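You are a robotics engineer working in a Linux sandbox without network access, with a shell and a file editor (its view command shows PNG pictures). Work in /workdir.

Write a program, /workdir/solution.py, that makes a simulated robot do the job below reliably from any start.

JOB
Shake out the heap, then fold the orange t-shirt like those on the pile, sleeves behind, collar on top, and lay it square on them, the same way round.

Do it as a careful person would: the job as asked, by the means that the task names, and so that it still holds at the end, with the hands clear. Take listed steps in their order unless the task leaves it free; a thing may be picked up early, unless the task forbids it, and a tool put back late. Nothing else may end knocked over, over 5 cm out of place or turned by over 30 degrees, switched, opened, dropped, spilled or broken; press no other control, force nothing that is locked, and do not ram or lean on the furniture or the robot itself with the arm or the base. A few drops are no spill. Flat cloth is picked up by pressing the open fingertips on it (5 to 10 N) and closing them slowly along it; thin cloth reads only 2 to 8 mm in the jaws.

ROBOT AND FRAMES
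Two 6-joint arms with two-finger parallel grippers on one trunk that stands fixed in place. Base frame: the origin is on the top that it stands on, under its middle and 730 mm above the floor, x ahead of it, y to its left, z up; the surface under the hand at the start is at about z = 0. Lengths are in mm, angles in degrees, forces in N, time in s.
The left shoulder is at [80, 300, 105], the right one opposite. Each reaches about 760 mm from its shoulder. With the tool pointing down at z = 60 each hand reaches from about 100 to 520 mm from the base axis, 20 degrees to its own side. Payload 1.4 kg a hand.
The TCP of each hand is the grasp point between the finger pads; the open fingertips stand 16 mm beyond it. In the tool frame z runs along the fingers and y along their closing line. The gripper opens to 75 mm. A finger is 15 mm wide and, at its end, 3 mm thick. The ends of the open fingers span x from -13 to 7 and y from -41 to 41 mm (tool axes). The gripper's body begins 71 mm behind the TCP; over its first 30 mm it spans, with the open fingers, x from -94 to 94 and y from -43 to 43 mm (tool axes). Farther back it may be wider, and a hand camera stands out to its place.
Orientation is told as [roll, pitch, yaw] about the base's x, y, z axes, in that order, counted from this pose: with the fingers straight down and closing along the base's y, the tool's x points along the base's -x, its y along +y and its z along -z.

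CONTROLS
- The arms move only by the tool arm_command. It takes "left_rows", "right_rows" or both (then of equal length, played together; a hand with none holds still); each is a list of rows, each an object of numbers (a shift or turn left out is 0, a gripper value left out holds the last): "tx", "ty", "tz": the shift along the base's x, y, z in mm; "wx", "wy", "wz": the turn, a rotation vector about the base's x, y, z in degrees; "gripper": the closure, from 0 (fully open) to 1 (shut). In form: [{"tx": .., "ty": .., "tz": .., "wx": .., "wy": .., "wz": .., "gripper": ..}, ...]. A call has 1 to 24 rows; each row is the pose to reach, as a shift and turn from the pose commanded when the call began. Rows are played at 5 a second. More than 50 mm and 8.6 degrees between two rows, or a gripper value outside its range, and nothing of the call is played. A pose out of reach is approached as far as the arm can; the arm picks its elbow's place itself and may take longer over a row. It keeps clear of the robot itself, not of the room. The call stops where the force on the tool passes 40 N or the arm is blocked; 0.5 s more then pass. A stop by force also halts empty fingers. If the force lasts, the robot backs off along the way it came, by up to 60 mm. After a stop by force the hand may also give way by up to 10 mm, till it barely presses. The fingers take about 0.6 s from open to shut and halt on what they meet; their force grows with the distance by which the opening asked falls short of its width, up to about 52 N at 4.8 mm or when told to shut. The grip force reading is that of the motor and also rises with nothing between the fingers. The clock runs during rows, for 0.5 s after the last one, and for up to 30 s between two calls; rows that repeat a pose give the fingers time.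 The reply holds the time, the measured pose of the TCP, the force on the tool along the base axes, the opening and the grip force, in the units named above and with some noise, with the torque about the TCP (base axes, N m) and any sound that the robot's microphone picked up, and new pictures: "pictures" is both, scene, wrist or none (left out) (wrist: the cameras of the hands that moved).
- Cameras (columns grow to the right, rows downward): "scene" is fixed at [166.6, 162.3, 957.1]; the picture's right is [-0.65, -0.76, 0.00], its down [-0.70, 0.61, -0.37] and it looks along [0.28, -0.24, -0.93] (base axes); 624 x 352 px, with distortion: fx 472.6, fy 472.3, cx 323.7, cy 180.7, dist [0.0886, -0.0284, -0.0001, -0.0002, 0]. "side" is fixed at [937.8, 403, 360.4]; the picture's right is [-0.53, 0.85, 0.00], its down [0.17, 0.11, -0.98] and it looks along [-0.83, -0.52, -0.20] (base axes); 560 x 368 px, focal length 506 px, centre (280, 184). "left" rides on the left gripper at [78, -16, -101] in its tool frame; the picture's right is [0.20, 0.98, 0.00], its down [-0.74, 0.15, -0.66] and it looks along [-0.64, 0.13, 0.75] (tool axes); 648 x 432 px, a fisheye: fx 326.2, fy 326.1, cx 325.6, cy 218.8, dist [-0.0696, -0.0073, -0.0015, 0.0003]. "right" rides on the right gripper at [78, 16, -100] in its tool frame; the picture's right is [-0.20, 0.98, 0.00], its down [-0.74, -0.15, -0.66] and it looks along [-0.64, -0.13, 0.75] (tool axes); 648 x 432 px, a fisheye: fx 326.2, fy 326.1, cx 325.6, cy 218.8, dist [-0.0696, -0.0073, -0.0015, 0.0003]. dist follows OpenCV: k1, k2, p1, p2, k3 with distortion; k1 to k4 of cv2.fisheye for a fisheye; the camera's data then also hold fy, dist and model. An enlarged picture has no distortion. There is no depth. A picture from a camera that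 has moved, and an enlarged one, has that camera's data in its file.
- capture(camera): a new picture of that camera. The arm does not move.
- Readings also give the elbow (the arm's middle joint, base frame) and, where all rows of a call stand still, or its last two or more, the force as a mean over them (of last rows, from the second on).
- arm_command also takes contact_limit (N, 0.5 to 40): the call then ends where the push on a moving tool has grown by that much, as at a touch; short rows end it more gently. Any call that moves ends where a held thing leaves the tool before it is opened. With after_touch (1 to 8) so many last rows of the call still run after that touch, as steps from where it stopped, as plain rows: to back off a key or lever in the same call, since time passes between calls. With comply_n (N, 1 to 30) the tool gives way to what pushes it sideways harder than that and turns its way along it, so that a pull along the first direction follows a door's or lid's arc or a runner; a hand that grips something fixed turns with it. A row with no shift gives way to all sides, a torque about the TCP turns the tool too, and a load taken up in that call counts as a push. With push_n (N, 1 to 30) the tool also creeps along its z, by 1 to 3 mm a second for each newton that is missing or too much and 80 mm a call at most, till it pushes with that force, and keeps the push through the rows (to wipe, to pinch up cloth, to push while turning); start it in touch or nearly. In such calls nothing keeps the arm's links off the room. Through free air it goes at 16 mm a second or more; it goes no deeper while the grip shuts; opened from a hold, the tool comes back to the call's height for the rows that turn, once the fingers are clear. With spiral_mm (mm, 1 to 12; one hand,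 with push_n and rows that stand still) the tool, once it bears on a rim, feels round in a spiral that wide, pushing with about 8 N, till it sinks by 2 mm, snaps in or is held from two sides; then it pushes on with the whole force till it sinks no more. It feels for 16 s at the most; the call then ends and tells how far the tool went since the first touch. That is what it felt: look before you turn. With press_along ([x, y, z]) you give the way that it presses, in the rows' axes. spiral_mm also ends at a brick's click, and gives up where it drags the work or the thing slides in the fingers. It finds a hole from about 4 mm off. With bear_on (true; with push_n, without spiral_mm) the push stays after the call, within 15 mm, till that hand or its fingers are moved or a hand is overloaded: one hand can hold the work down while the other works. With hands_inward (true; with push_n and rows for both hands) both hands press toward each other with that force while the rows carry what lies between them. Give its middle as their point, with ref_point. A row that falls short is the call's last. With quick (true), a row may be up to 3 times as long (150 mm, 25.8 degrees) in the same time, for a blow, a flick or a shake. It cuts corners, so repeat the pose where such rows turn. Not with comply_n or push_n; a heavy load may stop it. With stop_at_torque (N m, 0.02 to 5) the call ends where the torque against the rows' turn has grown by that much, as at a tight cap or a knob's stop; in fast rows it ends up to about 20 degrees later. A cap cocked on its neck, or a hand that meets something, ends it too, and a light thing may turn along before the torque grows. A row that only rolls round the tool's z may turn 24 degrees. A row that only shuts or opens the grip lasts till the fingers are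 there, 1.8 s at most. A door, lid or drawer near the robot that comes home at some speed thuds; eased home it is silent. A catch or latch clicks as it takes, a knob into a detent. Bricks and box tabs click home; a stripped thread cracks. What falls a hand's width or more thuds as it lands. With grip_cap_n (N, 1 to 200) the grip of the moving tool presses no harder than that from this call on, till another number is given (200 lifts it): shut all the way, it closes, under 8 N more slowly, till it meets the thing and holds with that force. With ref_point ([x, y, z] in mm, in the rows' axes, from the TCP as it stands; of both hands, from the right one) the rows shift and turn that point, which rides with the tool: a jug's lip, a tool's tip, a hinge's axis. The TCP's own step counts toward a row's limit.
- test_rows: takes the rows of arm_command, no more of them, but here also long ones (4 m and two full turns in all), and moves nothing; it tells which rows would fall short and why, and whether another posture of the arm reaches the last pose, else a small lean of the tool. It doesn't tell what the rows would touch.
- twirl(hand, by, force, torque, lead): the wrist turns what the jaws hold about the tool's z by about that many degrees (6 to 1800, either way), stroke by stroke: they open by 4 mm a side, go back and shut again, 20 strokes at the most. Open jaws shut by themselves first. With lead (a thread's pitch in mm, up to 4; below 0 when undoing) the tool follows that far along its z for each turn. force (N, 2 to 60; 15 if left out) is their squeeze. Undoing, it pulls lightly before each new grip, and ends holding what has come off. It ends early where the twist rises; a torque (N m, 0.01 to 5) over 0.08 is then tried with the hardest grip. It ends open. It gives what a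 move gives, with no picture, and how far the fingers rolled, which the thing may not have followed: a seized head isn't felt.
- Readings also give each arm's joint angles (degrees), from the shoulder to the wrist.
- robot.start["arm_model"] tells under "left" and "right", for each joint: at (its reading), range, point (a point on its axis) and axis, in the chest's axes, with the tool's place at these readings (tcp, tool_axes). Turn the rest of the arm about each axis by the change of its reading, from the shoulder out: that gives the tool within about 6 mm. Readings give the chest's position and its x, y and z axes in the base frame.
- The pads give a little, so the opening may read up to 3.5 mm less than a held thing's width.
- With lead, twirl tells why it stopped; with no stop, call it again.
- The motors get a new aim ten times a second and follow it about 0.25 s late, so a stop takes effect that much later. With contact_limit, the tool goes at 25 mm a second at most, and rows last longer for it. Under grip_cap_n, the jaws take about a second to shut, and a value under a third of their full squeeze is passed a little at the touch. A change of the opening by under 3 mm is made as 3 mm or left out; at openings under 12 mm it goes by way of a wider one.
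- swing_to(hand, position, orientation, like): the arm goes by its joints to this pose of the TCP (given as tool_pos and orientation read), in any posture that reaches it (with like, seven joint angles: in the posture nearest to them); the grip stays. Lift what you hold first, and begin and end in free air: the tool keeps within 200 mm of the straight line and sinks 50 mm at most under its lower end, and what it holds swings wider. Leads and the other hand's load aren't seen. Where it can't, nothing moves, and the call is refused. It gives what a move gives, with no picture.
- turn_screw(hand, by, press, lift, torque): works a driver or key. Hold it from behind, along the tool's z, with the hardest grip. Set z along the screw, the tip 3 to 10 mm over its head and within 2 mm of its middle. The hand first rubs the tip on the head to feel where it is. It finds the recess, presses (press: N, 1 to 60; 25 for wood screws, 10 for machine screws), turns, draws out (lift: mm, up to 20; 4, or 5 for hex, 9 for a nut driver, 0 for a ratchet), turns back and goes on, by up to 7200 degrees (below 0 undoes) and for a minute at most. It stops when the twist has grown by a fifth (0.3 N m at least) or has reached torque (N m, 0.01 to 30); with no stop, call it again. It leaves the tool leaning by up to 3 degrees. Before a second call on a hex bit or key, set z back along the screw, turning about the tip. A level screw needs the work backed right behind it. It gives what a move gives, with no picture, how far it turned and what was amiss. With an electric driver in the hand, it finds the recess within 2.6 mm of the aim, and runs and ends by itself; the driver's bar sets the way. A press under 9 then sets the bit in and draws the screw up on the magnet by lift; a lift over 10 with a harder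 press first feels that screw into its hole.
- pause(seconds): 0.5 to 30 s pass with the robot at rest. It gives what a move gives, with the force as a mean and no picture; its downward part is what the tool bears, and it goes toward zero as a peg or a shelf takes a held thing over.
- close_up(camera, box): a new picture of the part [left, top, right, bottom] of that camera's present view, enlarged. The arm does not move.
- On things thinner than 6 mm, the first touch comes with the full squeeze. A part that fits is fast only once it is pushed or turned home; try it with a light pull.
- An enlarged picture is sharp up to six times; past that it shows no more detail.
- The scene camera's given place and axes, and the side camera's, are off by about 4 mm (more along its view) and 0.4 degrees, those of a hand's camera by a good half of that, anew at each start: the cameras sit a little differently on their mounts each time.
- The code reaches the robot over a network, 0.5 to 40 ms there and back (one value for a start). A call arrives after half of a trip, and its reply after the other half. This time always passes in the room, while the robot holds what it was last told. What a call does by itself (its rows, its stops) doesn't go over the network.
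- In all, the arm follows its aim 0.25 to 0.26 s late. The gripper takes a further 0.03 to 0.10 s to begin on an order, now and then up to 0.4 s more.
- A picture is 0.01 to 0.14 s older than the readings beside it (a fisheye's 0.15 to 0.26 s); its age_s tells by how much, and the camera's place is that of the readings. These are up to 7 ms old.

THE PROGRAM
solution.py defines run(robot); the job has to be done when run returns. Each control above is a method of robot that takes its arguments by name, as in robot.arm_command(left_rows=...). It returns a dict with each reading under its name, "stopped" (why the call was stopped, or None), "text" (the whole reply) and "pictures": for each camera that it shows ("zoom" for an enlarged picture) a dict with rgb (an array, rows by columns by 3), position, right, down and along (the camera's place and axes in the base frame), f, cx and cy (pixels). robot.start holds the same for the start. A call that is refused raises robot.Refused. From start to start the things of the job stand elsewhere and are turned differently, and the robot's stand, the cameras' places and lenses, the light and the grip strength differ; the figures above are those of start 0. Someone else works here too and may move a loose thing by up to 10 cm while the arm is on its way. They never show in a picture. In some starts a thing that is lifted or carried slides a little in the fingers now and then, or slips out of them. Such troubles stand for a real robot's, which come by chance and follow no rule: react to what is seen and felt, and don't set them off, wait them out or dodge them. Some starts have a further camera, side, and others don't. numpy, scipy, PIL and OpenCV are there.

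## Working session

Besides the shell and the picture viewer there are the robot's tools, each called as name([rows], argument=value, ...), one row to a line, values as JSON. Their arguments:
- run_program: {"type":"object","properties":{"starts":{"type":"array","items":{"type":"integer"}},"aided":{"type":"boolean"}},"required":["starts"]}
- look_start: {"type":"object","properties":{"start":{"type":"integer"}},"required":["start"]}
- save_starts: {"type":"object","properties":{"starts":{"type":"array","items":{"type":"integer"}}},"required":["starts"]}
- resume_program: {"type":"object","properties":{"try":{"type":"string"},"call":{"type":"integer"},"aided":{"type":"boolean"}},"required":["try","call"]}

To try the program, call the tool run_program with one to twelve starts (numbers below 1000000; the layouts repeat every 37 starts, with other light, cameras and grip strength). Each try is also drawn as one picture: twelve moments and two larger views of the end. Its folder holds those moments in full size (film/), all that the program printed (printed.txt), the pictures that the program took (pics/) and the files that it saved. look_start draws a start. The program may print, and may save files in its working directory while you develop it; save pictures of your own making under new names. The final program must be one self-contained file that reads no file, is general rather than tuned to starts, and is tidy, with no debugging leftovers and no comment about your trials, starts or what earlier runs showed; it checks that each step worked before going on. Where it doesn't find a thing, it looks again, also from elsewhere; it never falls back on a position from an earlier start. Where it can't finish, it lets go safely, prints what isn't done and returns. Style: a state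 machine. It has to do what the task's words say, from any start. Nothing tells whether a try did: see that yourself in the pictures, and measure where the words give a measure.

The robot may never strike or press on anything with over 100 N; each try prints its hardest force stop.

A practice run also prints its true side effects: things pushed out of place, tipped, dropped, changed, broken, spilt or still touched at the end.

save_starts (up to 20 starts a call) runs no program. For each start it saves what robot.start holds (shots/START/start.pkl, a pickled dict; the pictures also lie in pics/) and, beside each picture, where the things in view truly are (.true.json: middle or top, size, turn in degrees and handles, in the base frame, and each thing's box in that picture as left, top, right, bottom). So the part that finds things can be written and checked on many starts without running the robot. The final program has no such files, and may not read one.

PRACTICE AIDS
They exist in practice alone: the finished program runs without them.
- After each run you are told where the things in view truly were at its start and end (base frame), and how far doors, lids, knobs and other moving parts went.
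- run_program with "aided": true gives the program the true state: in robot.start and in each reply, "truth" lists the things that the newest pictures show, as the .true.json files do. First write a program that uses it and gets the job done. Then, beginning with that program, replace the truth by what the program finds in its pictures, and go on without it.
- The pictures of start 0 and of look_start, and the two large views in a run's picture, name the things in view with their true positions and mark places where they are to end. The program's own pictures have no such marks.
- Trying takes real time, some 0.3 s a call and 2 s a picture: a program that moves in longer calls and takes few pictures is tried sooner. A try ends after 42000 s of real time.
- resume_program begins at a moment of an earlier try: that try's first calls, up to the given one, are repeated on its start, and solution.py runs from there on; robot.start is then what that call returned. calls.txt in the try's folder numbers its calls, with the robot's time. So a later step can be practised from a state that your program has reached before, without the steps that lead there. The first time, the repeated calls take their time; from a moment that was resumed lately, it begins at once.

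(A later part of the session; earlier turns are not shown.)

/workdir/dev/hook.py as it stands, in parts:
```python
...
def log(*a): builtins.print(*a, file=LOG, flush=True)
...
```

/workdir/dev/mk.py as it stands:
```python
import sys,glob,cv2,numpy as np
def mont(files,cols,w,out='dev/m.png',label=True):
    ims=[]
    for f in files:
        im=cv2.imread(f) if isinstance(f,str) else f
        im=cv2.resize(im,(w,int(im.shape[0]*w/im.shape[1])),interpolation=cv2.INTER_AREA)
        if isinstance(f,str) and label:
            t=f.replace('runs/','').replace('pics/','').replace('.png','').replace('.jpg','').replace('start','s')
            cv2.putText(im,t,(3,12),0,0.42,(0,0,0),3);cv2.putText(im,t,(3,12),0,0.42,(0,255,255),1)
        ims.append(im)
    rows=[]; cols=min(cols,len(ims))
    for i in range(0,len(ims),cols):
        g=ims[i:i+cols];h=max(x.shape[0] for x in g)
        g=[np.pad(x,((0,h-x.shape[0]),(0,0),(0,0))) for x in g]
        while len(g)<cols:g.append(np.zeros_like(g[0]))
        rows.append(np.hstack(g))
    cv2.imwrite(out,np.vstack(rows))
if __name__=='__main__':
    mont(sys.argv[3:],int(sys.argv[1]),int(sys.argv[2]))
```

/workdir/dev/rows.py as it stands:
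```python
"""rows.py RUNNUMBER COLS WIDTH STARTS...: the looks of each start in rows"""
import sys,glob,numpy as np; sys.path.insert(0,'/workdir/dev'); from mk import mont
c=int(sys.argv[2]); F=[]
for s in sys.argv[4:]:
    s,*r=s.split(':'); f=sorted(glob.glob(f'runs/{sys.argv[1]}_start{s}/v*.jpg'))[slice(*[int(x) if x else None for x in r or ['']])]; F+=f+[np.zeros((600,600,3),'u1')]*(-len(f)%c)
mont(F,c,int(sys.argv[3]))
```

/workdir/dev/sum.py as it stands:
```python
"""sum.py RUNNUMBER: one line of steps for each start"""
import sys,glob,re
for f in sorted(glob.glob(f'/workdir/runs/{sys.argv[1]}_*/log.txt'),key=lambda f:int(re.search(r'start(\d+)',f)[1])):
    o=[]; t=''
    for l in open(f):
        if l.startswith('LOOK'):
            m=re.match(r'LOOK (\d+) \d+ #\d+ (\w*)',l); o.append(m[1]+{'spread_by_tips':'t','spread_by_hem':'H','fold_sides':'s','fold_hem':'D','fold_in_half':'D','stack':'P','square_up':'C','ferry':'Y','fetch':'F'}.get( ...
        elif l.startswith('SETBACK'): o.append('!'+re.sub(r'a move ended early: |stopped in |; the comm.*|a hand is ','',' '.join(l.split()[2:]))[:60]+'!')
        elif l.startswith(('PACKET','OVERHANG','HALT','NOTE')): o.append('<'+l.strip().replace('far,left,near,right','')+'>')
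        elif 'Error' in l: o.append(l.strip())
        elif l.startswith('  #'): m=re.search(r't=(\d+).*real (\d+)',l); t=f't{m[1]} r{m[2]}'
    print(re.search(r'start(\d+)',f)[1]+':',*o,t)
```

View /workdir/dev/m.png

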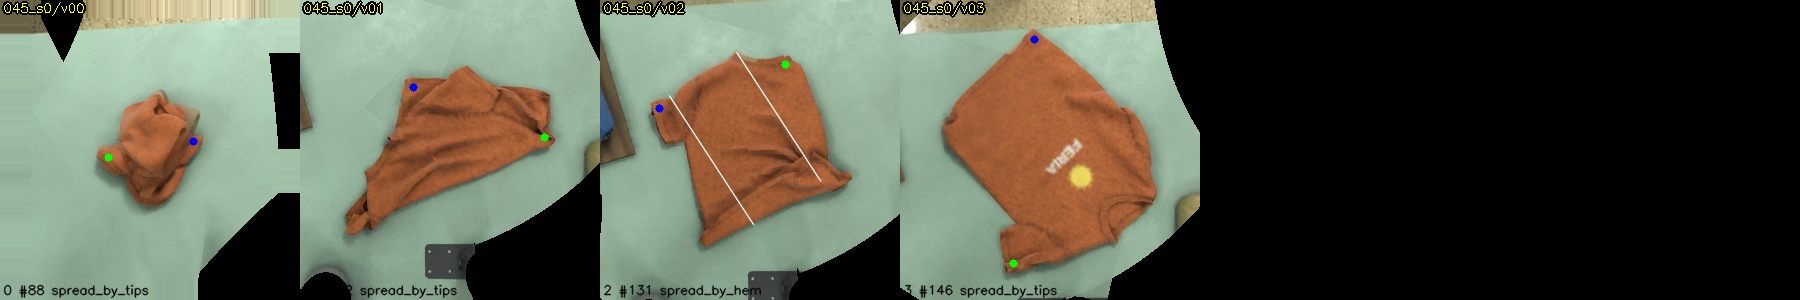

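```bash
cd /workdir; grep -n "" runs/045_start0/log.txt | sed -n 125,140p | cut -c1-250; ls runs/045_start0/pics | sed -n 1,200p | tr '\n' ' ' | cut -c1-1500; cat runs/045_start0/printed.txt | head -5; ls runs/045_start0/film
```

```text
125:  #161 t=253.4 (+2.0, 7 rows, real 1865) l [181, 503, 340] F[1, -1, 0] w1.8 r [302, -75, 234] F[1, 0, 1] w0.0  
126:SETBACK shake_out a shirt is not where it was
127:  #163 t=256.5 (+3.1, 11 rows, real 1902) l [181, 509, 194] F[0, 2, 0] w1.8 r [306, -71, 40] F[0, -1, 1] w0.0  
128:  #164 t=260.6 (+4.1, 15 rows, real 1955) l [178, 505, 341] F[0, -1, -2] w39.5 r [181, -506, 339] F[0, 0, 0] w39.9  
129:  #165 t=263.3 (+2.7, 10 rows, real 1958) l [522, 95, 344] F[4, 0, 2] w0.0 r [180, -505, 342] F[0, 1, -1] w0.0  
130:  #167 t=265.9 (+2.6, 10 rows, real 1960) l [180, 507, 342] F[0, 0, -2] w0.0 r [490, -397, 251] F[0, 0, 0] w0.0  
131:  #169 t=267.8 (+1.9, 7 rows, real 1963) l [180, 507, 343] F[0, -2, 0] w0.0 r [305, -76, 234] F[2, 1, 1] w0.0  
132:SETBACK shake_out a shirt is not where it was
133:  #171 t=271.3 (+3.5, 11 rows, real 1966) l [177, 504, 342] F[2, 0, 3] w39.9 r [182, -502, 338] F[0, 0, 1] w39.9  
134:  #172 t=274.0 (+2.7, 10 rows, real 1969) l [525, 96, 343] F[0, 1, 0] w0.0 r [179, -502, 340] F[1, 1, 1] w0.0  
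135:  #174 t=276.6 (+2.6, 10 rows, real 1971) l [178, 504, 344] F[1, 0, 0] w0.0 r [489, -400, 252] F[-1, -1, 0] w0.0  
136:  #176 t=278.6 (+2.0, 7 rows, real 1974) l [178, 504, 344] F[0, -1, 0] w0.0 r [304, -78, 232] F[0, -1, 1] w0.0  
137:SETBACK shake_out a shirt is not where it was
138:  #178 t=281.9 (+3.3, 11 rows, real 1977) l [176, 504, 342] F[0, -1, 2] w39.9 r [176, -503, 339] F[1, -1, 1] w39.9  
139:  #179 t=284.6 (+2.7, 10 rows, real 1979) l [519, 94, 341] F[-2, 1, -2] w0.0 r [175, -502, 340] F[0, 0, 0] w0.0  
140:  #181 t=287.1 (+2.5, 10 rows, real 1982) l [182, 505, 346] F[1, 0, 1] w0.0 r [487, -400, 254] F[2, -2, 1] w0.0  
000_left.json 000_left.png 000_right.json 000_right.png 000_scene.json 000_scene.png 000_side.json 000_side.png 002_left.json 002_left.png 005_left.json 005_left.png 007_left.json 007_left.png 009_left.json 009_left.png 011_left.json 011_left.png 014_left.json 014_left.png 017_left.json 017_left.png 020_left.json 020_left.png 022_left.json 022_left.png 024_left.json 024_left.png 027_left.json 027_left.png 029_left.json 029_left.png 031_left.json 031_left.png 034_left.json 034_left.png 036_left.json 036_left.png 038_left.json 038_left.png 041_left.json 041_left.png 044_right.json 044_right.png 047_right.json 047_right.png 049_right.json 049_right.png 051_right.json 051_right.png 053_right.json 053_right.png 056_right.json 056_right.png 060_right.json 060_right.png 062_right.json 062_right.png 064_right.json 064_right.png 067_right.json 067_right.png 069_right.json 069_right.png 071_right.json 071_right.png 074_right.json 074_right.png 076_right.json 076_right.png 078_right.json 078_right.png 081_right.json 081_right.png 083_right.json 083_right.png 087_left.json 087_left.png 091_left.json 091_left.png 094_left.json 094_left.png 098_right.json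 098_right.png 102_right.json 102_right.png 104_right.json 104_right.png 127_right.json 127_right.png 130_right.json 130_right.png 134_right.json 134_right.png 150_right.json 150_right.png 154_right.json 154_right.png 157_right.json 157_right.png 170_left.json 170_left.png 172_right.json 172_right.png 175_right.json 175_right.png 189_left.
Looking again, because a shirt is not where it was.
Looking again, because a shirt is not where it was.
Looking again, because a shirt is not where it was.
Looking again, because a shirt is not where it was.
Looking again, because a shirt is not where it was.
00_0s.png
01_36s.png
02_72s.png
03_113s.png
04_158s.png
05_226s.png
06_321s.png
07_445s.png
08_614s.png
09_718s.png
10_838s.png
11_957s.png
```

```bash
cd /workdir; cat > dev/t33.py <<'E'
# how often a shut hand that should be empty reads a width, in all runs
import glob,re
for f in sorted(glob.glob('/workdir/runs/*/log.txt')):
    prev=None; n=0
    for l in open(f):
        if l.startswith('PINCH'): prev=None; n+=1
        m=re.match(r'  #(\d+) .* l (\[.*?\]) F\[.*?\] w([\d.-]+) r (\[.*?\]) F\[.*?\] w([\d.-]+)',l)
        if not m: continue
        w=[float(m[3]),float(m[5])]; p=[eval(m[2]),eval(m[4])]
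        if prev:
            for i in (0,1):
                if 20<prev[0][i]<42 and .5<w[i]<10 and p[i][2]>150: print(f.split('/')[-2],m[1],i,prev[1][i],w[i])
        prev=w,p
E
python3 dev/t33.py; cat runs/*/log.txt | grep -c ^PINCH
```

```text
032_start15 220 0 [140, -164, 16] 1.0
032_start15 220 1 [154, -299, 26] 1.7
045_start0 157 0 [114, 7, 132] 1.8
1192
```

```bash
cd /workdir; ls runs/045_start0/pics | grep png | sed -n 50,62p | tr '\n' ' '; cd runs/045_start0; python3 /workdir/dev/mk.py 3 640 pics/189_left.png pics/19[0-9]_right.png film/05_226s.png film/06_321s.png; cd /workdir; ls dev/m.png -la
```

```text
157_right.png 170_left.png 172_right.png 175_right.png 189_left.png 191_right.png 193_right.png 198_left.png 200_right.png 202_right.png 206_left.png 208_right.png 210_right.png -rw-r--r-- 1 agent agent 436427 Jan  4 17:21 dev/m.png
```

View /workdir/dev/m.png

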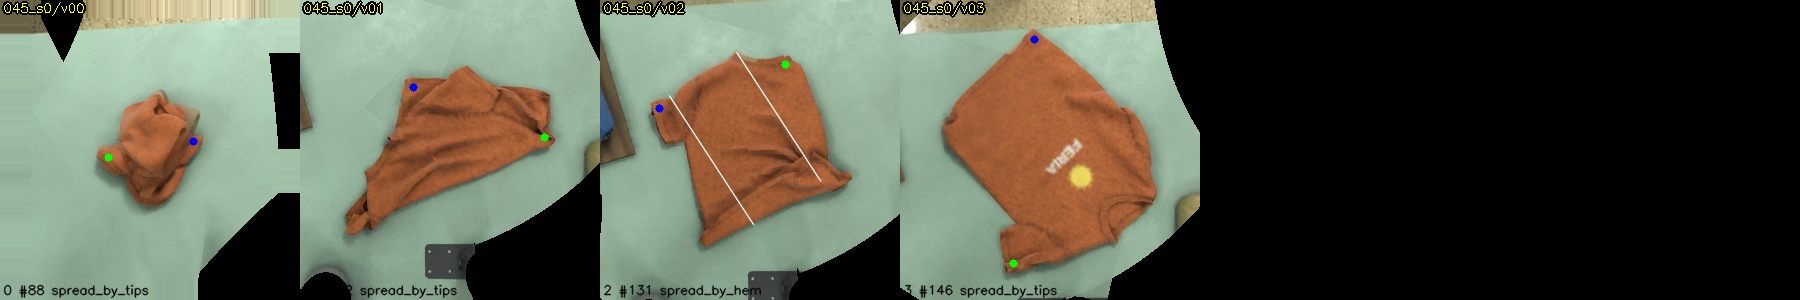

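```bash
cd /workdir; D=runs/045_start0; python3 dev/mk.py 3 640 $D/pics/189_left.png $D/pics/191_right.png $D/pics/193_right.png; cat dev/mk.py
```

```text
import sys,glob,cv2,numpy as np
def mont(files,cols,w,out='dev/m.png',label=True):
    ims=[]
    for f in files:
        im=cv2.imread(f) if isinstance(f,str) else f
        im=cv2.resize(im,(w,int(im.shape[0]*w/im.shape[1])),interpolation=cv2.INTER_AREA)
        if isinstance(f,str) and label:
            t=f.replace('runs/','').replace('pics/','').replace('.png','').replace('.jpg','').replace('start','s')
            cv2.putText(im,t,(3,12),0,0.42,(0,0,0),3);cv2.putText(im,t,(3,12),0,0.42,(0,255,255),1)
        ims.append(im)
    rows=[]; cols=min(cols,len(ims))
    for i in range(0,len(ims),cols):
        g=ims[i:i+cols];h=max(x.shape[0] for x in g)
        g=[np.pad(x,((0,h-x.shape[0]),(0,0),(0,0))) for x in g]
        while len(g)<cols:g.append(np.zeros_like(g[0]))
        rows.append(np.hstack(g))
    cv2.imwrite(out,np.vstack(rows))
if __name__=='__main__':
    mont(sys.argv[3:],int(sys.argv[1]),int(sys.argv[2]))
```

View /workdir/dev/m.png

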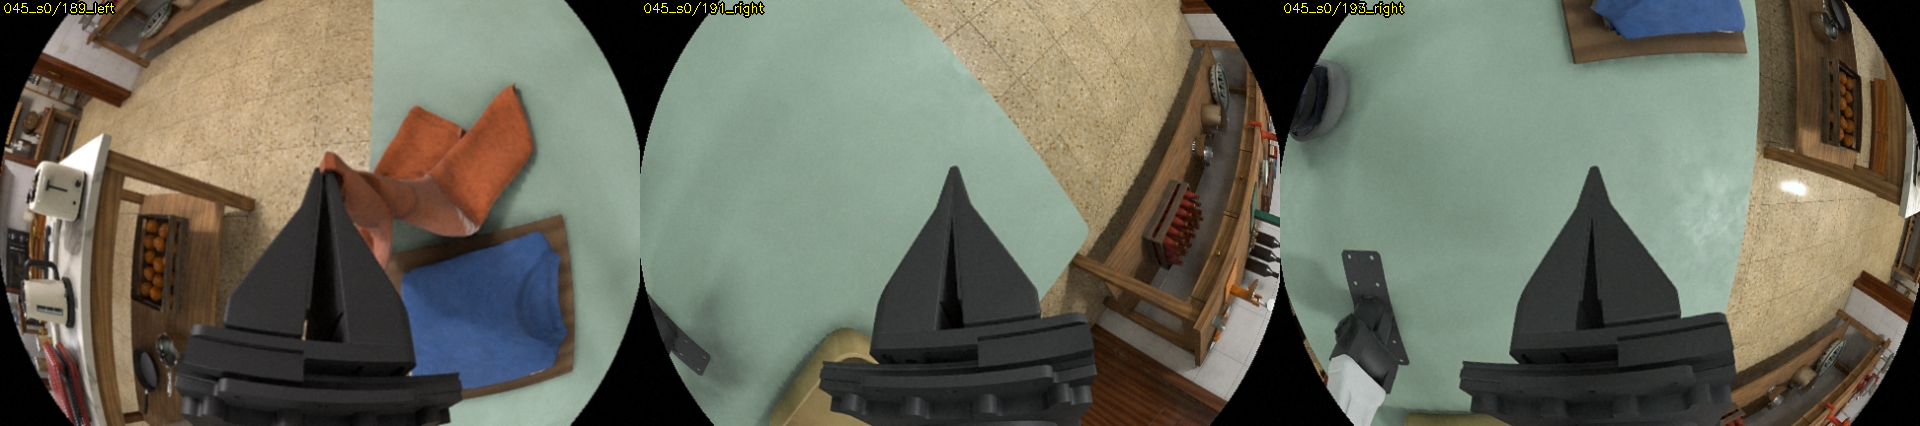

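```bash
cd /workdir; python3 dev/sum.py 045 | cut -c1-420; for s in 3 22; do grep -E "^(BODY|STATE|LAYDOWN)" runs/045_start$s/log.txt | cut -c1-160 | tail -14; done
```

```text
0: 0t 1t 2H 3t !a shirt is not where it was! !a shirt is not where it was! !a shirt is not where it was! !a shirt is not where it was! !a shirt is not where it was! !a shirt is not where it was! !a shirt is not where it was! !a shirt is not where it was! !a shirt is not where it was! !a shirt is not where it was! !a shirt is not where it was! !a shirt is not where it was! !a shirt is not where it was! !a shirt is not
2: 0t 1t 2t 3H 4H 5H 6s 7s 8s 9s 10D <PACKET [329, -206] 201.3 [185, 198] fill 0.92> 11P <OVERHANG  [0, 25, 22, 12] b [1, 3, 6, 4] skew -1 fill 0.87 collar 10 4.6 flaw 1.50 True 92.0> <NOTE toe 0.0> 12C <OVERHANG  [-1, 29, -31, 42] b [1, 6, 10, 6] skew 2 fill 0.82 collar 16 2.1 flaw 2.84 False 112.0> <HALT checked> 13C t473 r3278
3: 0t 1t 2t 3t 4H 5s 6s 7s 8s 9t 10t 11t <HALT slow> t436 r3483
6: 0t 1H 2H 3H 4H 5s 6s 7s 8s 9D <PACKET [367, -233] 207.1 [189, 196] fill 0.92> 10P <OVERHANG  [-9, 14, 15, 2] b [4, 24, 8, 21] skew -3 fill 0.56 collar -47 8.2 flaw 2.19 True 111.0> 11C <OVERHANG  [13, -82, 1, 31] b [4, 5, 10, 3] skew -2 fill 0.78 collar -9 12.4 flaw 3.29 False 111.0> 12C <OVERHANG  [13, -83, 1, 31] b [2, 5, 9, 3] skew -3 fill 0.77 collar -7 12.5 flaw 3.30 False 111.0> <HALT checked> 13C t452 r3131
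7: 0t 1t 2t 3t 4t 5H 6s !empty! 7s 8s 9s 10s 11D <PACKET [324, -225] 189.8 [195, 204] fill 0.82> 12P <OVERHANG  [0, 13, 17, 19] b [7, 1, 5, 3] skew 1 fill 0.88 collar -7 5.8 flaw 1.28 True 90.0> <NOTE toe 90.0> 13C <OVERHANG  [-4, 25, -5, 21] b [5, 6, 8, 5] skew -0 fill 0.82 collar -1 5.0 flaw 1.85 False 113.0> <HALT checked> 14C t542 r3591
8: 0t 1t 2t 3H 4s 5s 6s 7s 8D <PACKET [332, -253] 199.6 [228, 204] fill 0.88> 9P <OVERHANG  [0, 21, 13, 10] b [1, 3, 7, 3] skew -1 fill 0.90 collar 18 4.3 flaw 1.25 True 94.0> <NOTE toe 0.0> 10C <OVERHANG  [8, 21, 13, 13] b [4, 2, 11, 3] skew -2 fill 0.87 collar 24 1.7 flaw 1.36 True 95.0> <NOTE toe 90.0> 11C <OVERHANG  [7, 17, -5, 29] b [7, 7, 10, 6] skew 7 fill 0.75 collar 5 3.3 flaw 1.83 False 112.0> <HALT checked
10: 0t 1H 2t 3t 4t 5H 6s 7s 8s 9s 10D <PACKET [396, -330] 216.5 [198, 203] fill 0.81> 11P 12t <HALT slow> t500 r3493
13: 0t 1H 2s 3s 4s 5s 6D <PACKET [361, -222] 216.8 [182, 206] fill 0.92> 7P <OVERHANG  [-1, 24, 23, 46] b [3, 4, 3, 9] skew -2 fill 0.80 collar 13 6.3 flaw 2.80 False 92.0> <NOTE toe 0.0> 8C <OVERHANG  [-8, 23, -12, 45] b [1, 6, 19, 17] skew -3 fill 0.77 collar -0 5.6 flaw 2.74 False 104.0> <HALT checked> 9C t356 r2338
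15: 0t 1H 2s !empty! 3s 4s 5s 6s 7D <PACKET [344, -191] 186.2 [192, 197] fill 0.90> 8P <OVERHANG  [-8, 26, 20, 12] b [9, 4, 11, 2] skew 0 fill 0.84 collar -30 4.2 flaw 1.53 True 88.0> <NOTE toe 0.0> 9C <OVERHANG  [-16, 30, 2, 22] b [6, 7, 25, 3] skew 2 fill 0.79 collar -5 3.2 flaw 2.08 False 94.0> <HALT checked> 10C t387 r2484
18: 0t 1t 2H 3s 4s 5s 6s 7D <PACKET [322, -193] 181.0 [190, 204] fill 0.91> 8P <OVERHANG  [-5, 29, 23, 27] b [6, 2, 4, 6] skew 1 fill 0.85 collar 21 4.8 flaw 2.24 False 91.0> <NOTE toe 90.0> 9C <OVERHANG  [2, 19, -2, 38] b [6, 3, 10, 10] skew 3 fill 0.78 collar 6 3.8 flaw 2.26 False 109.0> <HALT checked> 10C t383 r2705
22: 0t 1t 2t 3H 4s 5s 6s 7s 8t 9t 10t 11t 12t <HALT slow> t483 r3399
25: 0t 1t 2H 3s 4s 5s 6s 7D <PACKET [345, 148] 155.4 [240, 223] fill 0.84> 8t 9t 10t 11t <HALT slow> t421 r3362
LAYDOWN span 282 [260, -320, 10] run 449 pull 12 True
BODY [233, -339] 27 len 391 k 3.0 [161, 153, 154, 155, 155, 179, 129] [161, 161, 161, 160, 156, 195, 186]
STATE shake_out -> FOLD_SIDES call 163 t 252 real 2241 cpu 1.3
BODY [233, -339] 28 len 392 k 2.8 [161, 153, 153, 154, 153, 177, 127] [161, 162, 162, 162, 158, 198, 188]
BODY [234, -343] 29 len 394 k 2.6 [85, 87, 93, 95, 144, 159, 126] [157, 158, 159, 159, 175, 199, 190]
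BODY [228, -346] 28 len 394 k 2.0 [81, 86, 90, 92, 143, 160, 126] [81, 86, 90, 114, 170, 185, 160]
BODY [228, -345] 28 len 392 k 1.6 [81, 85, 92, 93, 92, 92, 98] [81, 88, 90, 115, 171, 186, 160]
BODY [228, -346] 27 len 396 k 2.5 [80, 86, 93, 96, 97, 99, 108] [80, 86, 87, 92, 102, 101, 100]
STATE fold_sides -> FOLD_IN_HALF call 210 t 339 real 2676 cpu 0.3
BODY [228, -346] 27 len 396 k 2.5 [80, 87, 93, 96, 98, 99, 109] [80, 86, 87, 92, 102, 101, 100]
STATE fold_in_half -> SHAKE_OUT call 210 t 339 real 2676 cpu 0.1
LAYDOWN span 417 [210, -190, 10] run 450 pull 14 True
LAYDOWN span 380 [210, -190, 10] run 450 pull 2 True
LAYDOWN span 457 [210, -190, 10] run 450 pull 8 True
STATE shake_out -> FOLD_SIDES call 154 t 233 real 1574 cpu 1.7
BODY [186, -325] 23 len 397 k 3.4 [154, 155, 155, 152, 165, 184, 141] [153, 152, 155, 158, 200, 232, 224]
BODY [180, -330] 23 len 402 k 4.9 [77, 83, 89, 93, 154, 147, 137] [148, 148, 152, 155, 197, 226, 221]
BODY [179, -337] 24 len 408 k 5.5 [79, 88, 97, 100, 154, 160, 139] [80, 85, 96, 103, 200, 213, 161]
BODY [179, -338] 23 len 403 k 4.0 [77, 89, 100, 106, 101, 95, 85] [78, 84, 93, 98, 190, 213, 165]
BODY [183, -337] 24 len 395 k 4.2 [77, 89, 100, 105, 101, 95, 86] [78, 83, 94, 99, 100, 95, 82]
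STATE fold_sides -> FOLD_IN_HALF call 199 t 317 real 2077 cpu 0.3
BODY [183, -337] 24 len 395 k 4.2 [77, 89, 100, 105, 101, 94, 85] [78, 84, 94, 99, 100, 95, 83]
STATE fold_in_half -> SHAKE_OUT call 199 t 317 real 2077 cpu 0.1
LAYDOWN span 457 [240, -310, 10] run 443 pull 6 True
LAYDOWN span 381 [250, -320, 10] run 438 pull 6 True
LAYDOWN span 497 [240, -310, 10] run 440 pull 8 True
LAYDOWN span 423 [250, -320, 10] run 438 pull 6 True
LAYDOWN span 460 [230, -300, 10] run 447 pull 8 True
```

```bash
cd /workdir; python3 dev/rows.py 045 7 280 3:5:10 22:4:9 25:3:9 10:6:13 6:5:12 13:2:9
```

```text
(no output)
```

View /workdir/dev/m.png

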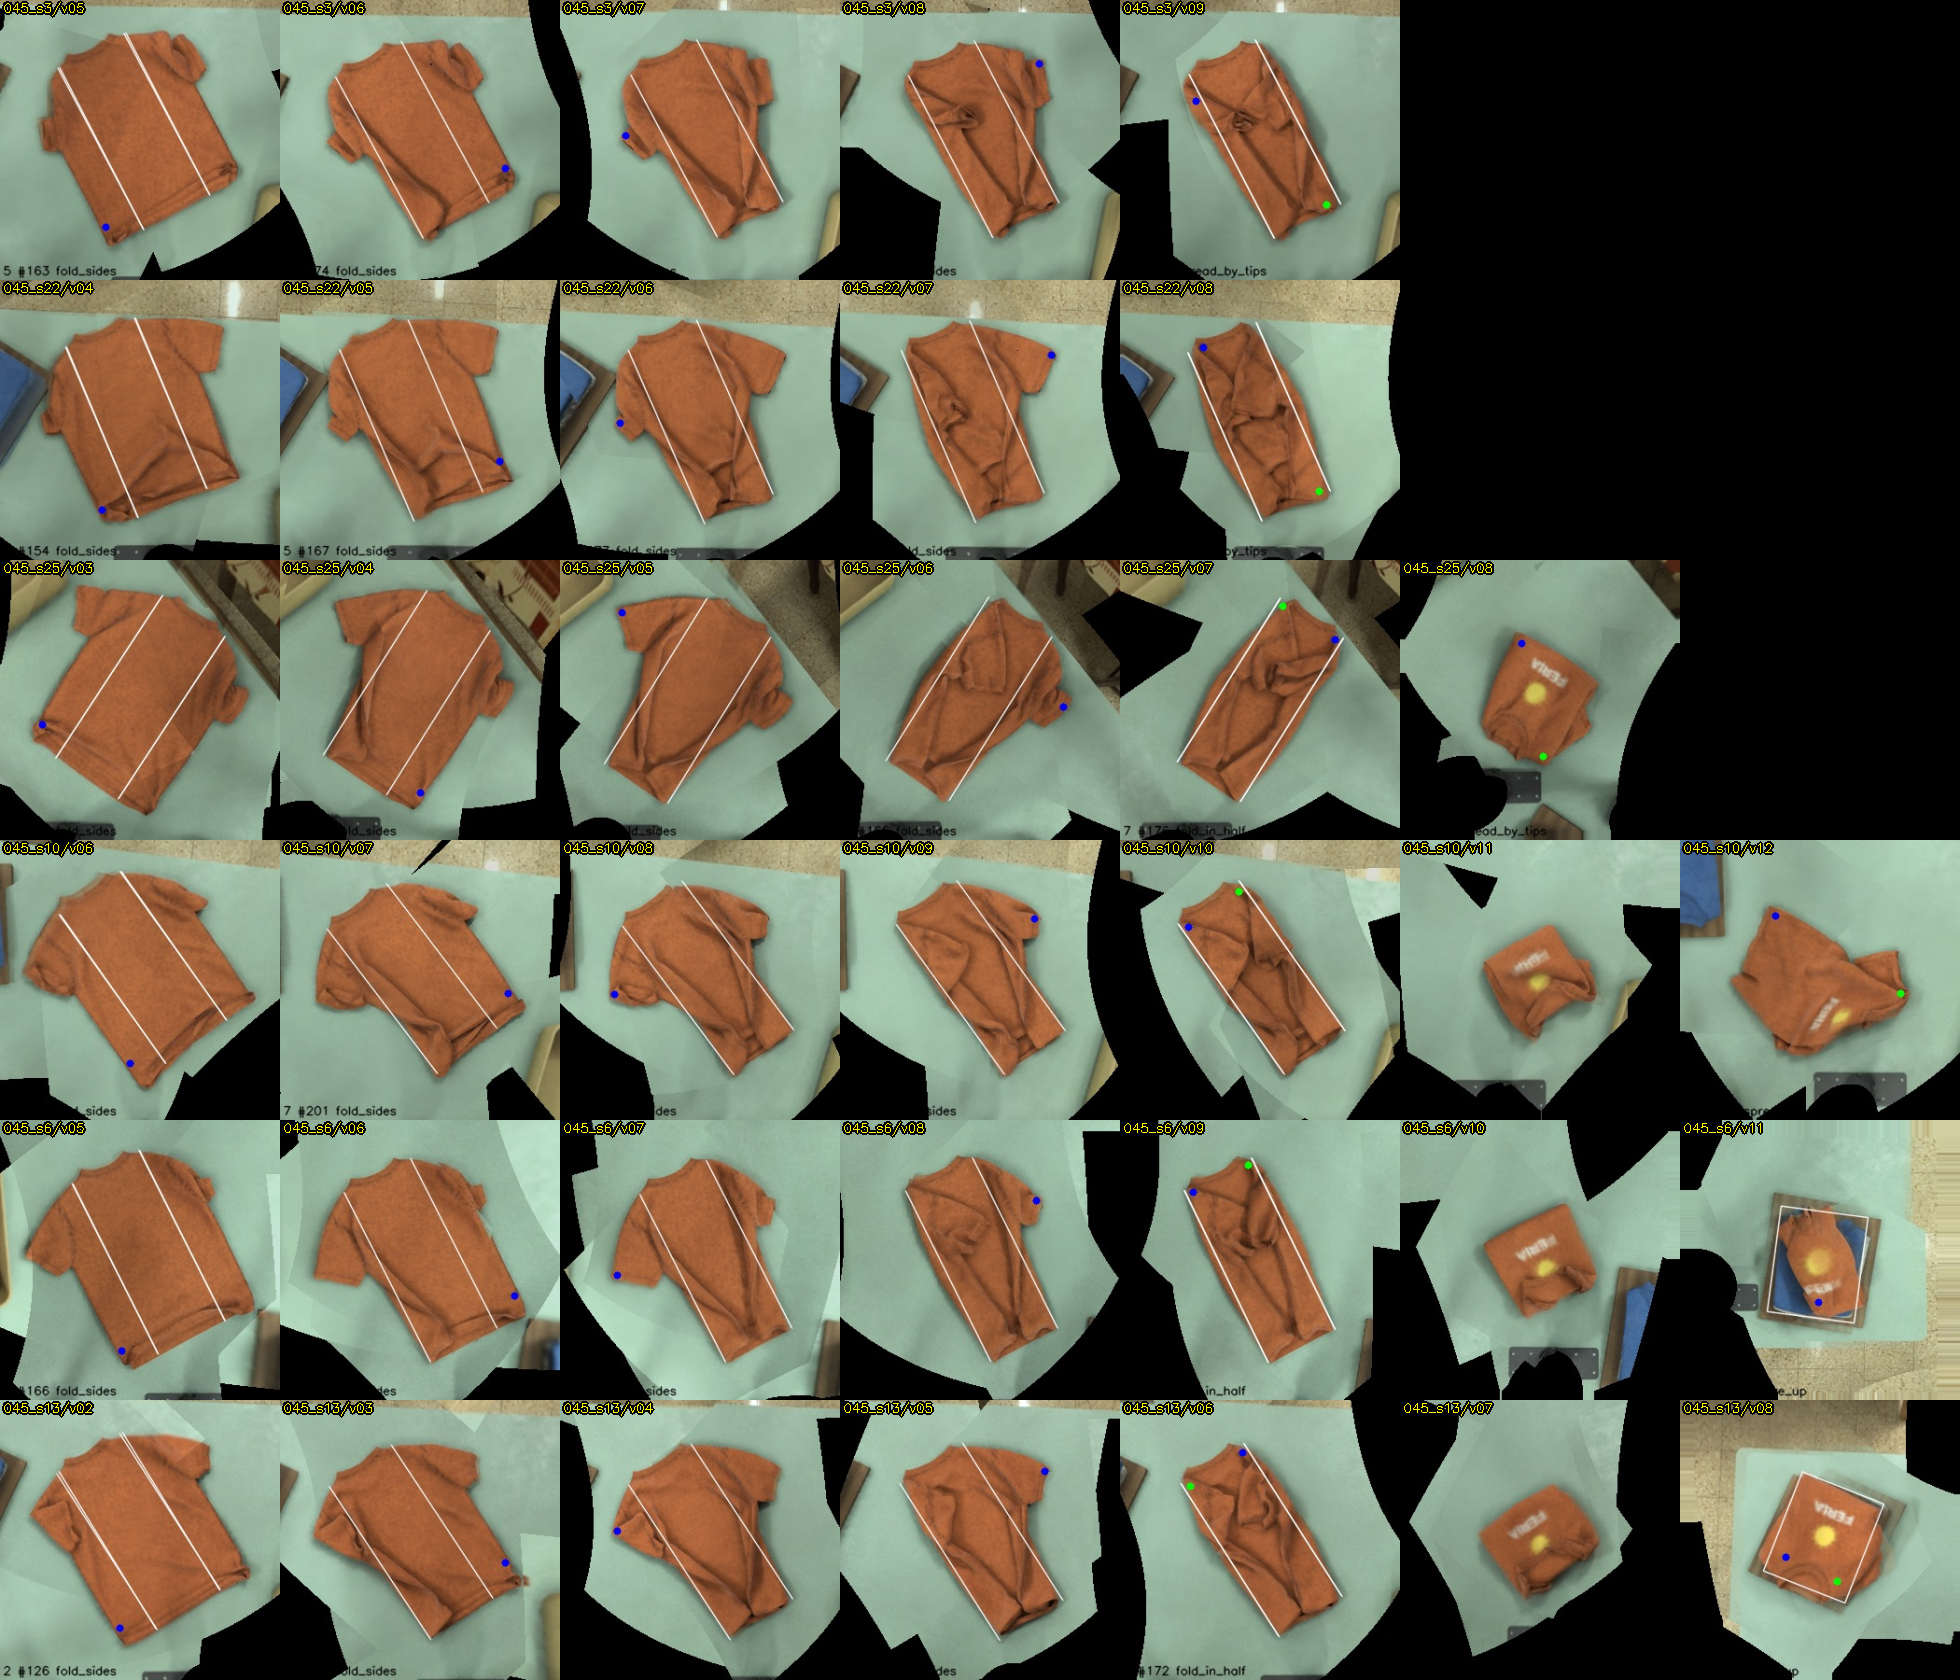

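```bash
cd /workdir; ls -d runs/* | sed 's/runs\///' | awk -F_ '{a[$1]=a[$1]" "$2$3$4} END{for(k in a) print k,a[k]}' | sort | sed 's/start//g'; grep -l -i "ferry" dev/*.py; for f in dev/g[1-6].py dev/h[1-3].py; do echo "== $f"; head -c 900 $f; done
```

```text
003  0
004  14 15 31 8
005  12 14 15 16 28 31 36 8
007  16 28 31 8
008  12 20 25 3 31 33 4 6
009  20 25 3 33 4 6
010  0 1 12 2 20 25 3 31 33 4 6 8
011  31
012  31
013  31
014  31
015  31
016  31
017  31
018  31
019  0 1 12 14 2 20 3 31 33 5 7 8
020  31
021  31
022  31
023  0 1 2 31
024  31
025  31
026  0 10 12 16 18 2 22 28 35 7 8 9
027  31
028  31
029  31
030  11 13 15 17 19 21 23 24 26 27 29 30
031  32 34 36 41 43 62
032  0 11 13 15 18 22 25 32 35 4 6 7
033  0
034  0
035  0 1
036  0 1 10 11 12 13 2 3 5 7 8 9
037  1 10 15 17 2 22 23 3 30 5 8 9
038  6
039  1
040  1
041  1
042  1
043  1
044  1
045  0 10 13 15 18 2 22 25 3 6 7 8
dev/e1.py
dev/e2.py
dev/e4.py
dev/sum.py
dev/t31.py
dev/t6.py
== dev/g1.py
def main(robot, rig, eyes, table, hands):
    rig.travel({h: np.array([0., 10, 75, 70, 90, 0]) for h in HANDS}); rig.stay(2); rig.flush(); R = np.random.default_rng(1); out = []
    def sample(h, p):
        axes = turn(2, R.uniform(0, 360)) @ turn(1, R.uniform(0, 50)) @ turn(2, R.uniform(0, 360)) @ FINGERS_DOWN
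        return NOMINAL[h].joints(p, axes)
    def test(qs, kind):
        ways = {h: np.linspace(rig.aim[h], qs.get(h, rig.aim[h]), 13)[1:] for h in HANDS}; B = {h: NOMINAL[h].balls(ways[h]) for h in HANDS}
        g = np.minimum.reduce([arms_gap(*B.values())] + [NOMINAL[h].own_gap(B[h]) for h in HANDS])
        if not -15 < g[-1] < 50 or g[:-1].min() < g[-1] + 5: return 0
        rows = {}
        for h in qs:
            p, a = NOMINAL[h].pose(ways[h]); o, oa = rig.commanded[h]
            rows[h + '_rows'] = [dict(zip(("tx", "ty", "tz", "wx", "wy", "wz"), r)) for r in np.c_[p == dev/g2.py
def main(robot):
    j = job_of(robot, (431, 249, 1.2)); f = Frame(np.array([156., -183.]), 18.); j.around = f.place([[0, 200], [0, -200], [420, 240], [420, -240]]); j.body = trace_body(j.look(), f)
    for i in range(5):
        tip = next_tuck(j.body)
        if tip is None: break
        j.hands.make(plan_tuck(j.hands, j.body, tip), GENTLE); j.body = trace_body(j.look(5.), j.body.frame)
    carry_snap(robot, j.hands, plan_double(j.hands, j.body), [7], 30.)
    p = trace_packet(j.look(10.), j.body.frame); log('PACKET', p.frame, p.length, p.width, 'call', robot.n)
    plan = min(filter(None, (j.hands.plan({'left': s}) for s in corner_strokes('left', p, j.pile))), key=cost_of)
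    carry_snap(robot, j.hands, plan, [6, 8, 12, 15, 17, 19], 34.); final(robot, j)
== dev/g3.py
def main(robot):
    j = job_of(robot, (431, 249, 1.2)); final(robot, j)
== dev/g4.py
GOALS = np.array([[105, 83], [105, -83], [-89, -88], [-89, 88]], float)
def corners_of(k, pile):
    L = pile.local(k.sight.outline); return L[(L @ (CORNERS * [[1, 1], [1, 1], [.6, 1], [.6, 1]]).T).argmax(0)]
def tug(robot, j, k):
    C = corners_of(k, j.pile); lack = np.maximum((GOALS - C) * CORNERS, 0); i = norm(lack).argmax(); log('NOTE corners', R0(C), 'lack', R0(norm(lack)))
    if norm(lack[i]) < 12: return False
    pull = GOALS[i] - C[i]; a = C[i] - CORNERS[i] * [14, 14]
    way = at_height(j.pile.place(np.linspace(a, a + pull + 4 * unit(pull), 5)), PILE_TOP + np.array([4, 16, 20, 18, 12]))
    d = j.pile.bearing + angle(pull)
    j.hands.make(j.hands.plan_either(Stroke(way, d, 30., opening=44., wipe=at_height(15 * heading(d), 3.))), CREEP); return True
def main(robot):
    j = job_of(robot, (431, 249, 1.2)); f = Frame(np.array([324., -131.]), 18.); j.around = f.place([[0, 100], == dev/g5.py
def flip_on_table(robot, j):
    global PILE_TOP
    f = Frame(np.array([324., -131.]), 18.); j.around = f.place([[0, 100], [0, -100], [230, 100], [230, -100]])
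    p = trace_packet(j.look(10.), f); T = Frame(np.array([350., -70.]), 5.)
    PILE_TOP = 0.; plan = plan_stack(j.hands, p, T); PILE_TOP = 50.
    j.make(plan, CARRYING); j.around = T.place(CORNERS * FOLDED_HALF)
    return trace_packet(j.look(10.), Frame(T.place([110, 0]), 185.))
def spread_open(hands, plan, i, newtons, top=75.):
    for n, w in enumerate(np.r_[0, 0, np.linspace(15, top, 7), top]):
        hands.rig.lead({h: [r.arm.pressing(r.postures[i], newtons + n % 2)] for h, r in plan.items()}, CREEP, {h: w for h in plan})
    hands.rig.flush()
def main(robot):
    j = job_of(robot, (431, 249, 1.2)); p = flip_on_table(robot, j); H = j.hands; log('NOTE flipped at call', robot.n)
    pt = p.frame.place([30, 0]); L = p.length== dev/g6.py
def zoom(robot):
    cv2.imwrite('p%02d_z.jpg' % NSNAP[0], robot.close_up(camera='side', box=[370, 245, 560, 368])['pictures']['zoom']['rgb'][..., ::-1]); NSNAP[0] += 1
def lone(robot, j, p, inset):
    H = j.hands; pt = p.frame.place([inset, 0]); L = p.length - inset + 8
    raised, laid = carrying_ends(pt, p.frame.bearing, L, Frame(j.pile.place([112 - inset - 0.39 * L, 0]), j.pile.bearing)); laid[-1, 2] = PILE_TOP + 8
    way = np.vstack([raised, np.linspace(raised[-1], laid[0], 4)[1:-1], laid])
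    plan = H.plan({'left': Stroke(way, np.interp(np.arange(16), [5, 8], [p.frame.bearing - 90, j.pile.bearing + 90]), 5., opening=75.)})
    H.misses = 1; H.pinch(plan); H.misses = 0
    for a, b in ((3, 12), (12, -3)):
        H.advance(plan, slice(a, b), 36.); H.check_hold(plan); snap(robot, ('side',))
    spread_open(H, plan, -4, 8.); H.advance(plan, slice(-3, None), GENTLE)
def main(robot):== dev/h1.py
def main(robot):
    rig = Rig(robot); rig.arms = NOMINAL; rng = np.random.default_rng(int(abs(robot.start['left_tool_pos'][0]) * 1000 + abs(robot.start['right_tool_pos'][2]) * 77777))
    def test(seq):
        steps = [(dict(zip(HANDS, p)), rig.opening) for p in seq]
        return robot.r.test_rows(**{h + '_rows': [dict(zip(ROW_NAMES, r)) for r in rig.rows(h, steps).tolist()] for h in HANDS})
    rig.stay(3, dict.fromkeys(HANDS, 45.)); rig.flush()
    q0 = np.array([rig.aim[h] for h in HANDS]); n = 200000; arm = NOMINAL['left']
    P = rng.uniform([-100, -350, 5], [600, 500, 500], (n, 3)); P[::2, 2] = rng.uniform(5, 100, n // 2)
    A = turn(2, rng.uniform(-180, 180, n)) @ Rotation.from_rotvec(rng.normal(0, [22, 32, 0], (n, 3)), degrees=True).as_matrix() @ FINGERS_DOWN
    Q = arm.joints(P, A); ok = ~np.isnan(Q[:, 0]); Q, P = Q[ok], P[ok]; g = arm.own_gap(arm.balls(Q)); free = np.wher== dev/h2.py
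def main(robot):
    rig = Rig(robot)
    def swing(h, q):
        p, a = NOMINAL[h].pose(q); r = rig.reply = robot.swing_to(hand=h, position=p.tolist(), orientation=Rotation.from_matrix(a @ FINGERS_DOWN.T).as_euler('xyz', degrees=True).tolist())
        rig.aim = {**rig.aim, h: q}; rig.commanded[h] = (p, a); log('swing', h, R0(p), r[h + '_tool_pos'], r['time_s'], r['stopped'], read_joints(r, h), r['left_width'])
    def cycle():
        for q in (MID_RANGE, PARK):
            rig.travel(dict.fromkeys(HANDS, q), dict.fromkeys(HANDS, 40.)); rig.stay(2); rig.flush()
    cycle()
    r = robot.test_rows(**{h + '_rows': [dict(zip(ROW_NAMES, x)) for x in rig.rows(h, [(dict.fromkeys(HANDS, MID_RANGE + [a, 0, 0, 0, 0, 0]), rig.opening) for a in (0, 20, 30, 45, 30, 0)]).tolist()] for h in HANDS}); log({k: v for k, v in r.items() if k != 'truth'})
    r = robot.test_rows(**{h + '_rows': [dict(zip(== dev/h3.py
def main(robot):
    rig = Rig(robot); rig.robot = robot.r; rig.arms = NOMINAL; rng = np.random.default_rng(int(abs(robot.start['left_tool_pos'][0]) * 1000 + abs(robot.start['right_tool_pos'][2]) * 77777))
    def swing(h, q):
        p, a = NOMINAL[h].pose(q); rig.reply = robot.r.swing_to(hand=h, position=p.tolist(), orientation=Rotation.from_matrix(a @ FINGERS_DOWN.T).as_euler('xyz', degrees=True).tolist())
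        rig.aim = {**rig.aim, h: q}; rig.commanded[h] = (p, a)
    n = 60000; mid = rng.uniform([120, -350, 125], [450, 350, 330], (n, 3)); d = at_height(heading(rng.uniform(-20, 200, n)) * rng.uniform(55, 190, (n, 1)), 0.)
    Q = np.stack([NOMINAL[h].joints(mid + s * d, turn(2, rng.uniform(-180, 180, n)) @ Rotation.from_rotvec(rng.normal(0, [20, 30, 0], (n, 3)), degrees=True).as_matrix() @ FINGERS_DOWN) for h, s in zip(HANDS, (1, -1))], 1)
    Q = Q[~np.isnan(Q).any((1, 2))]; G = 
```

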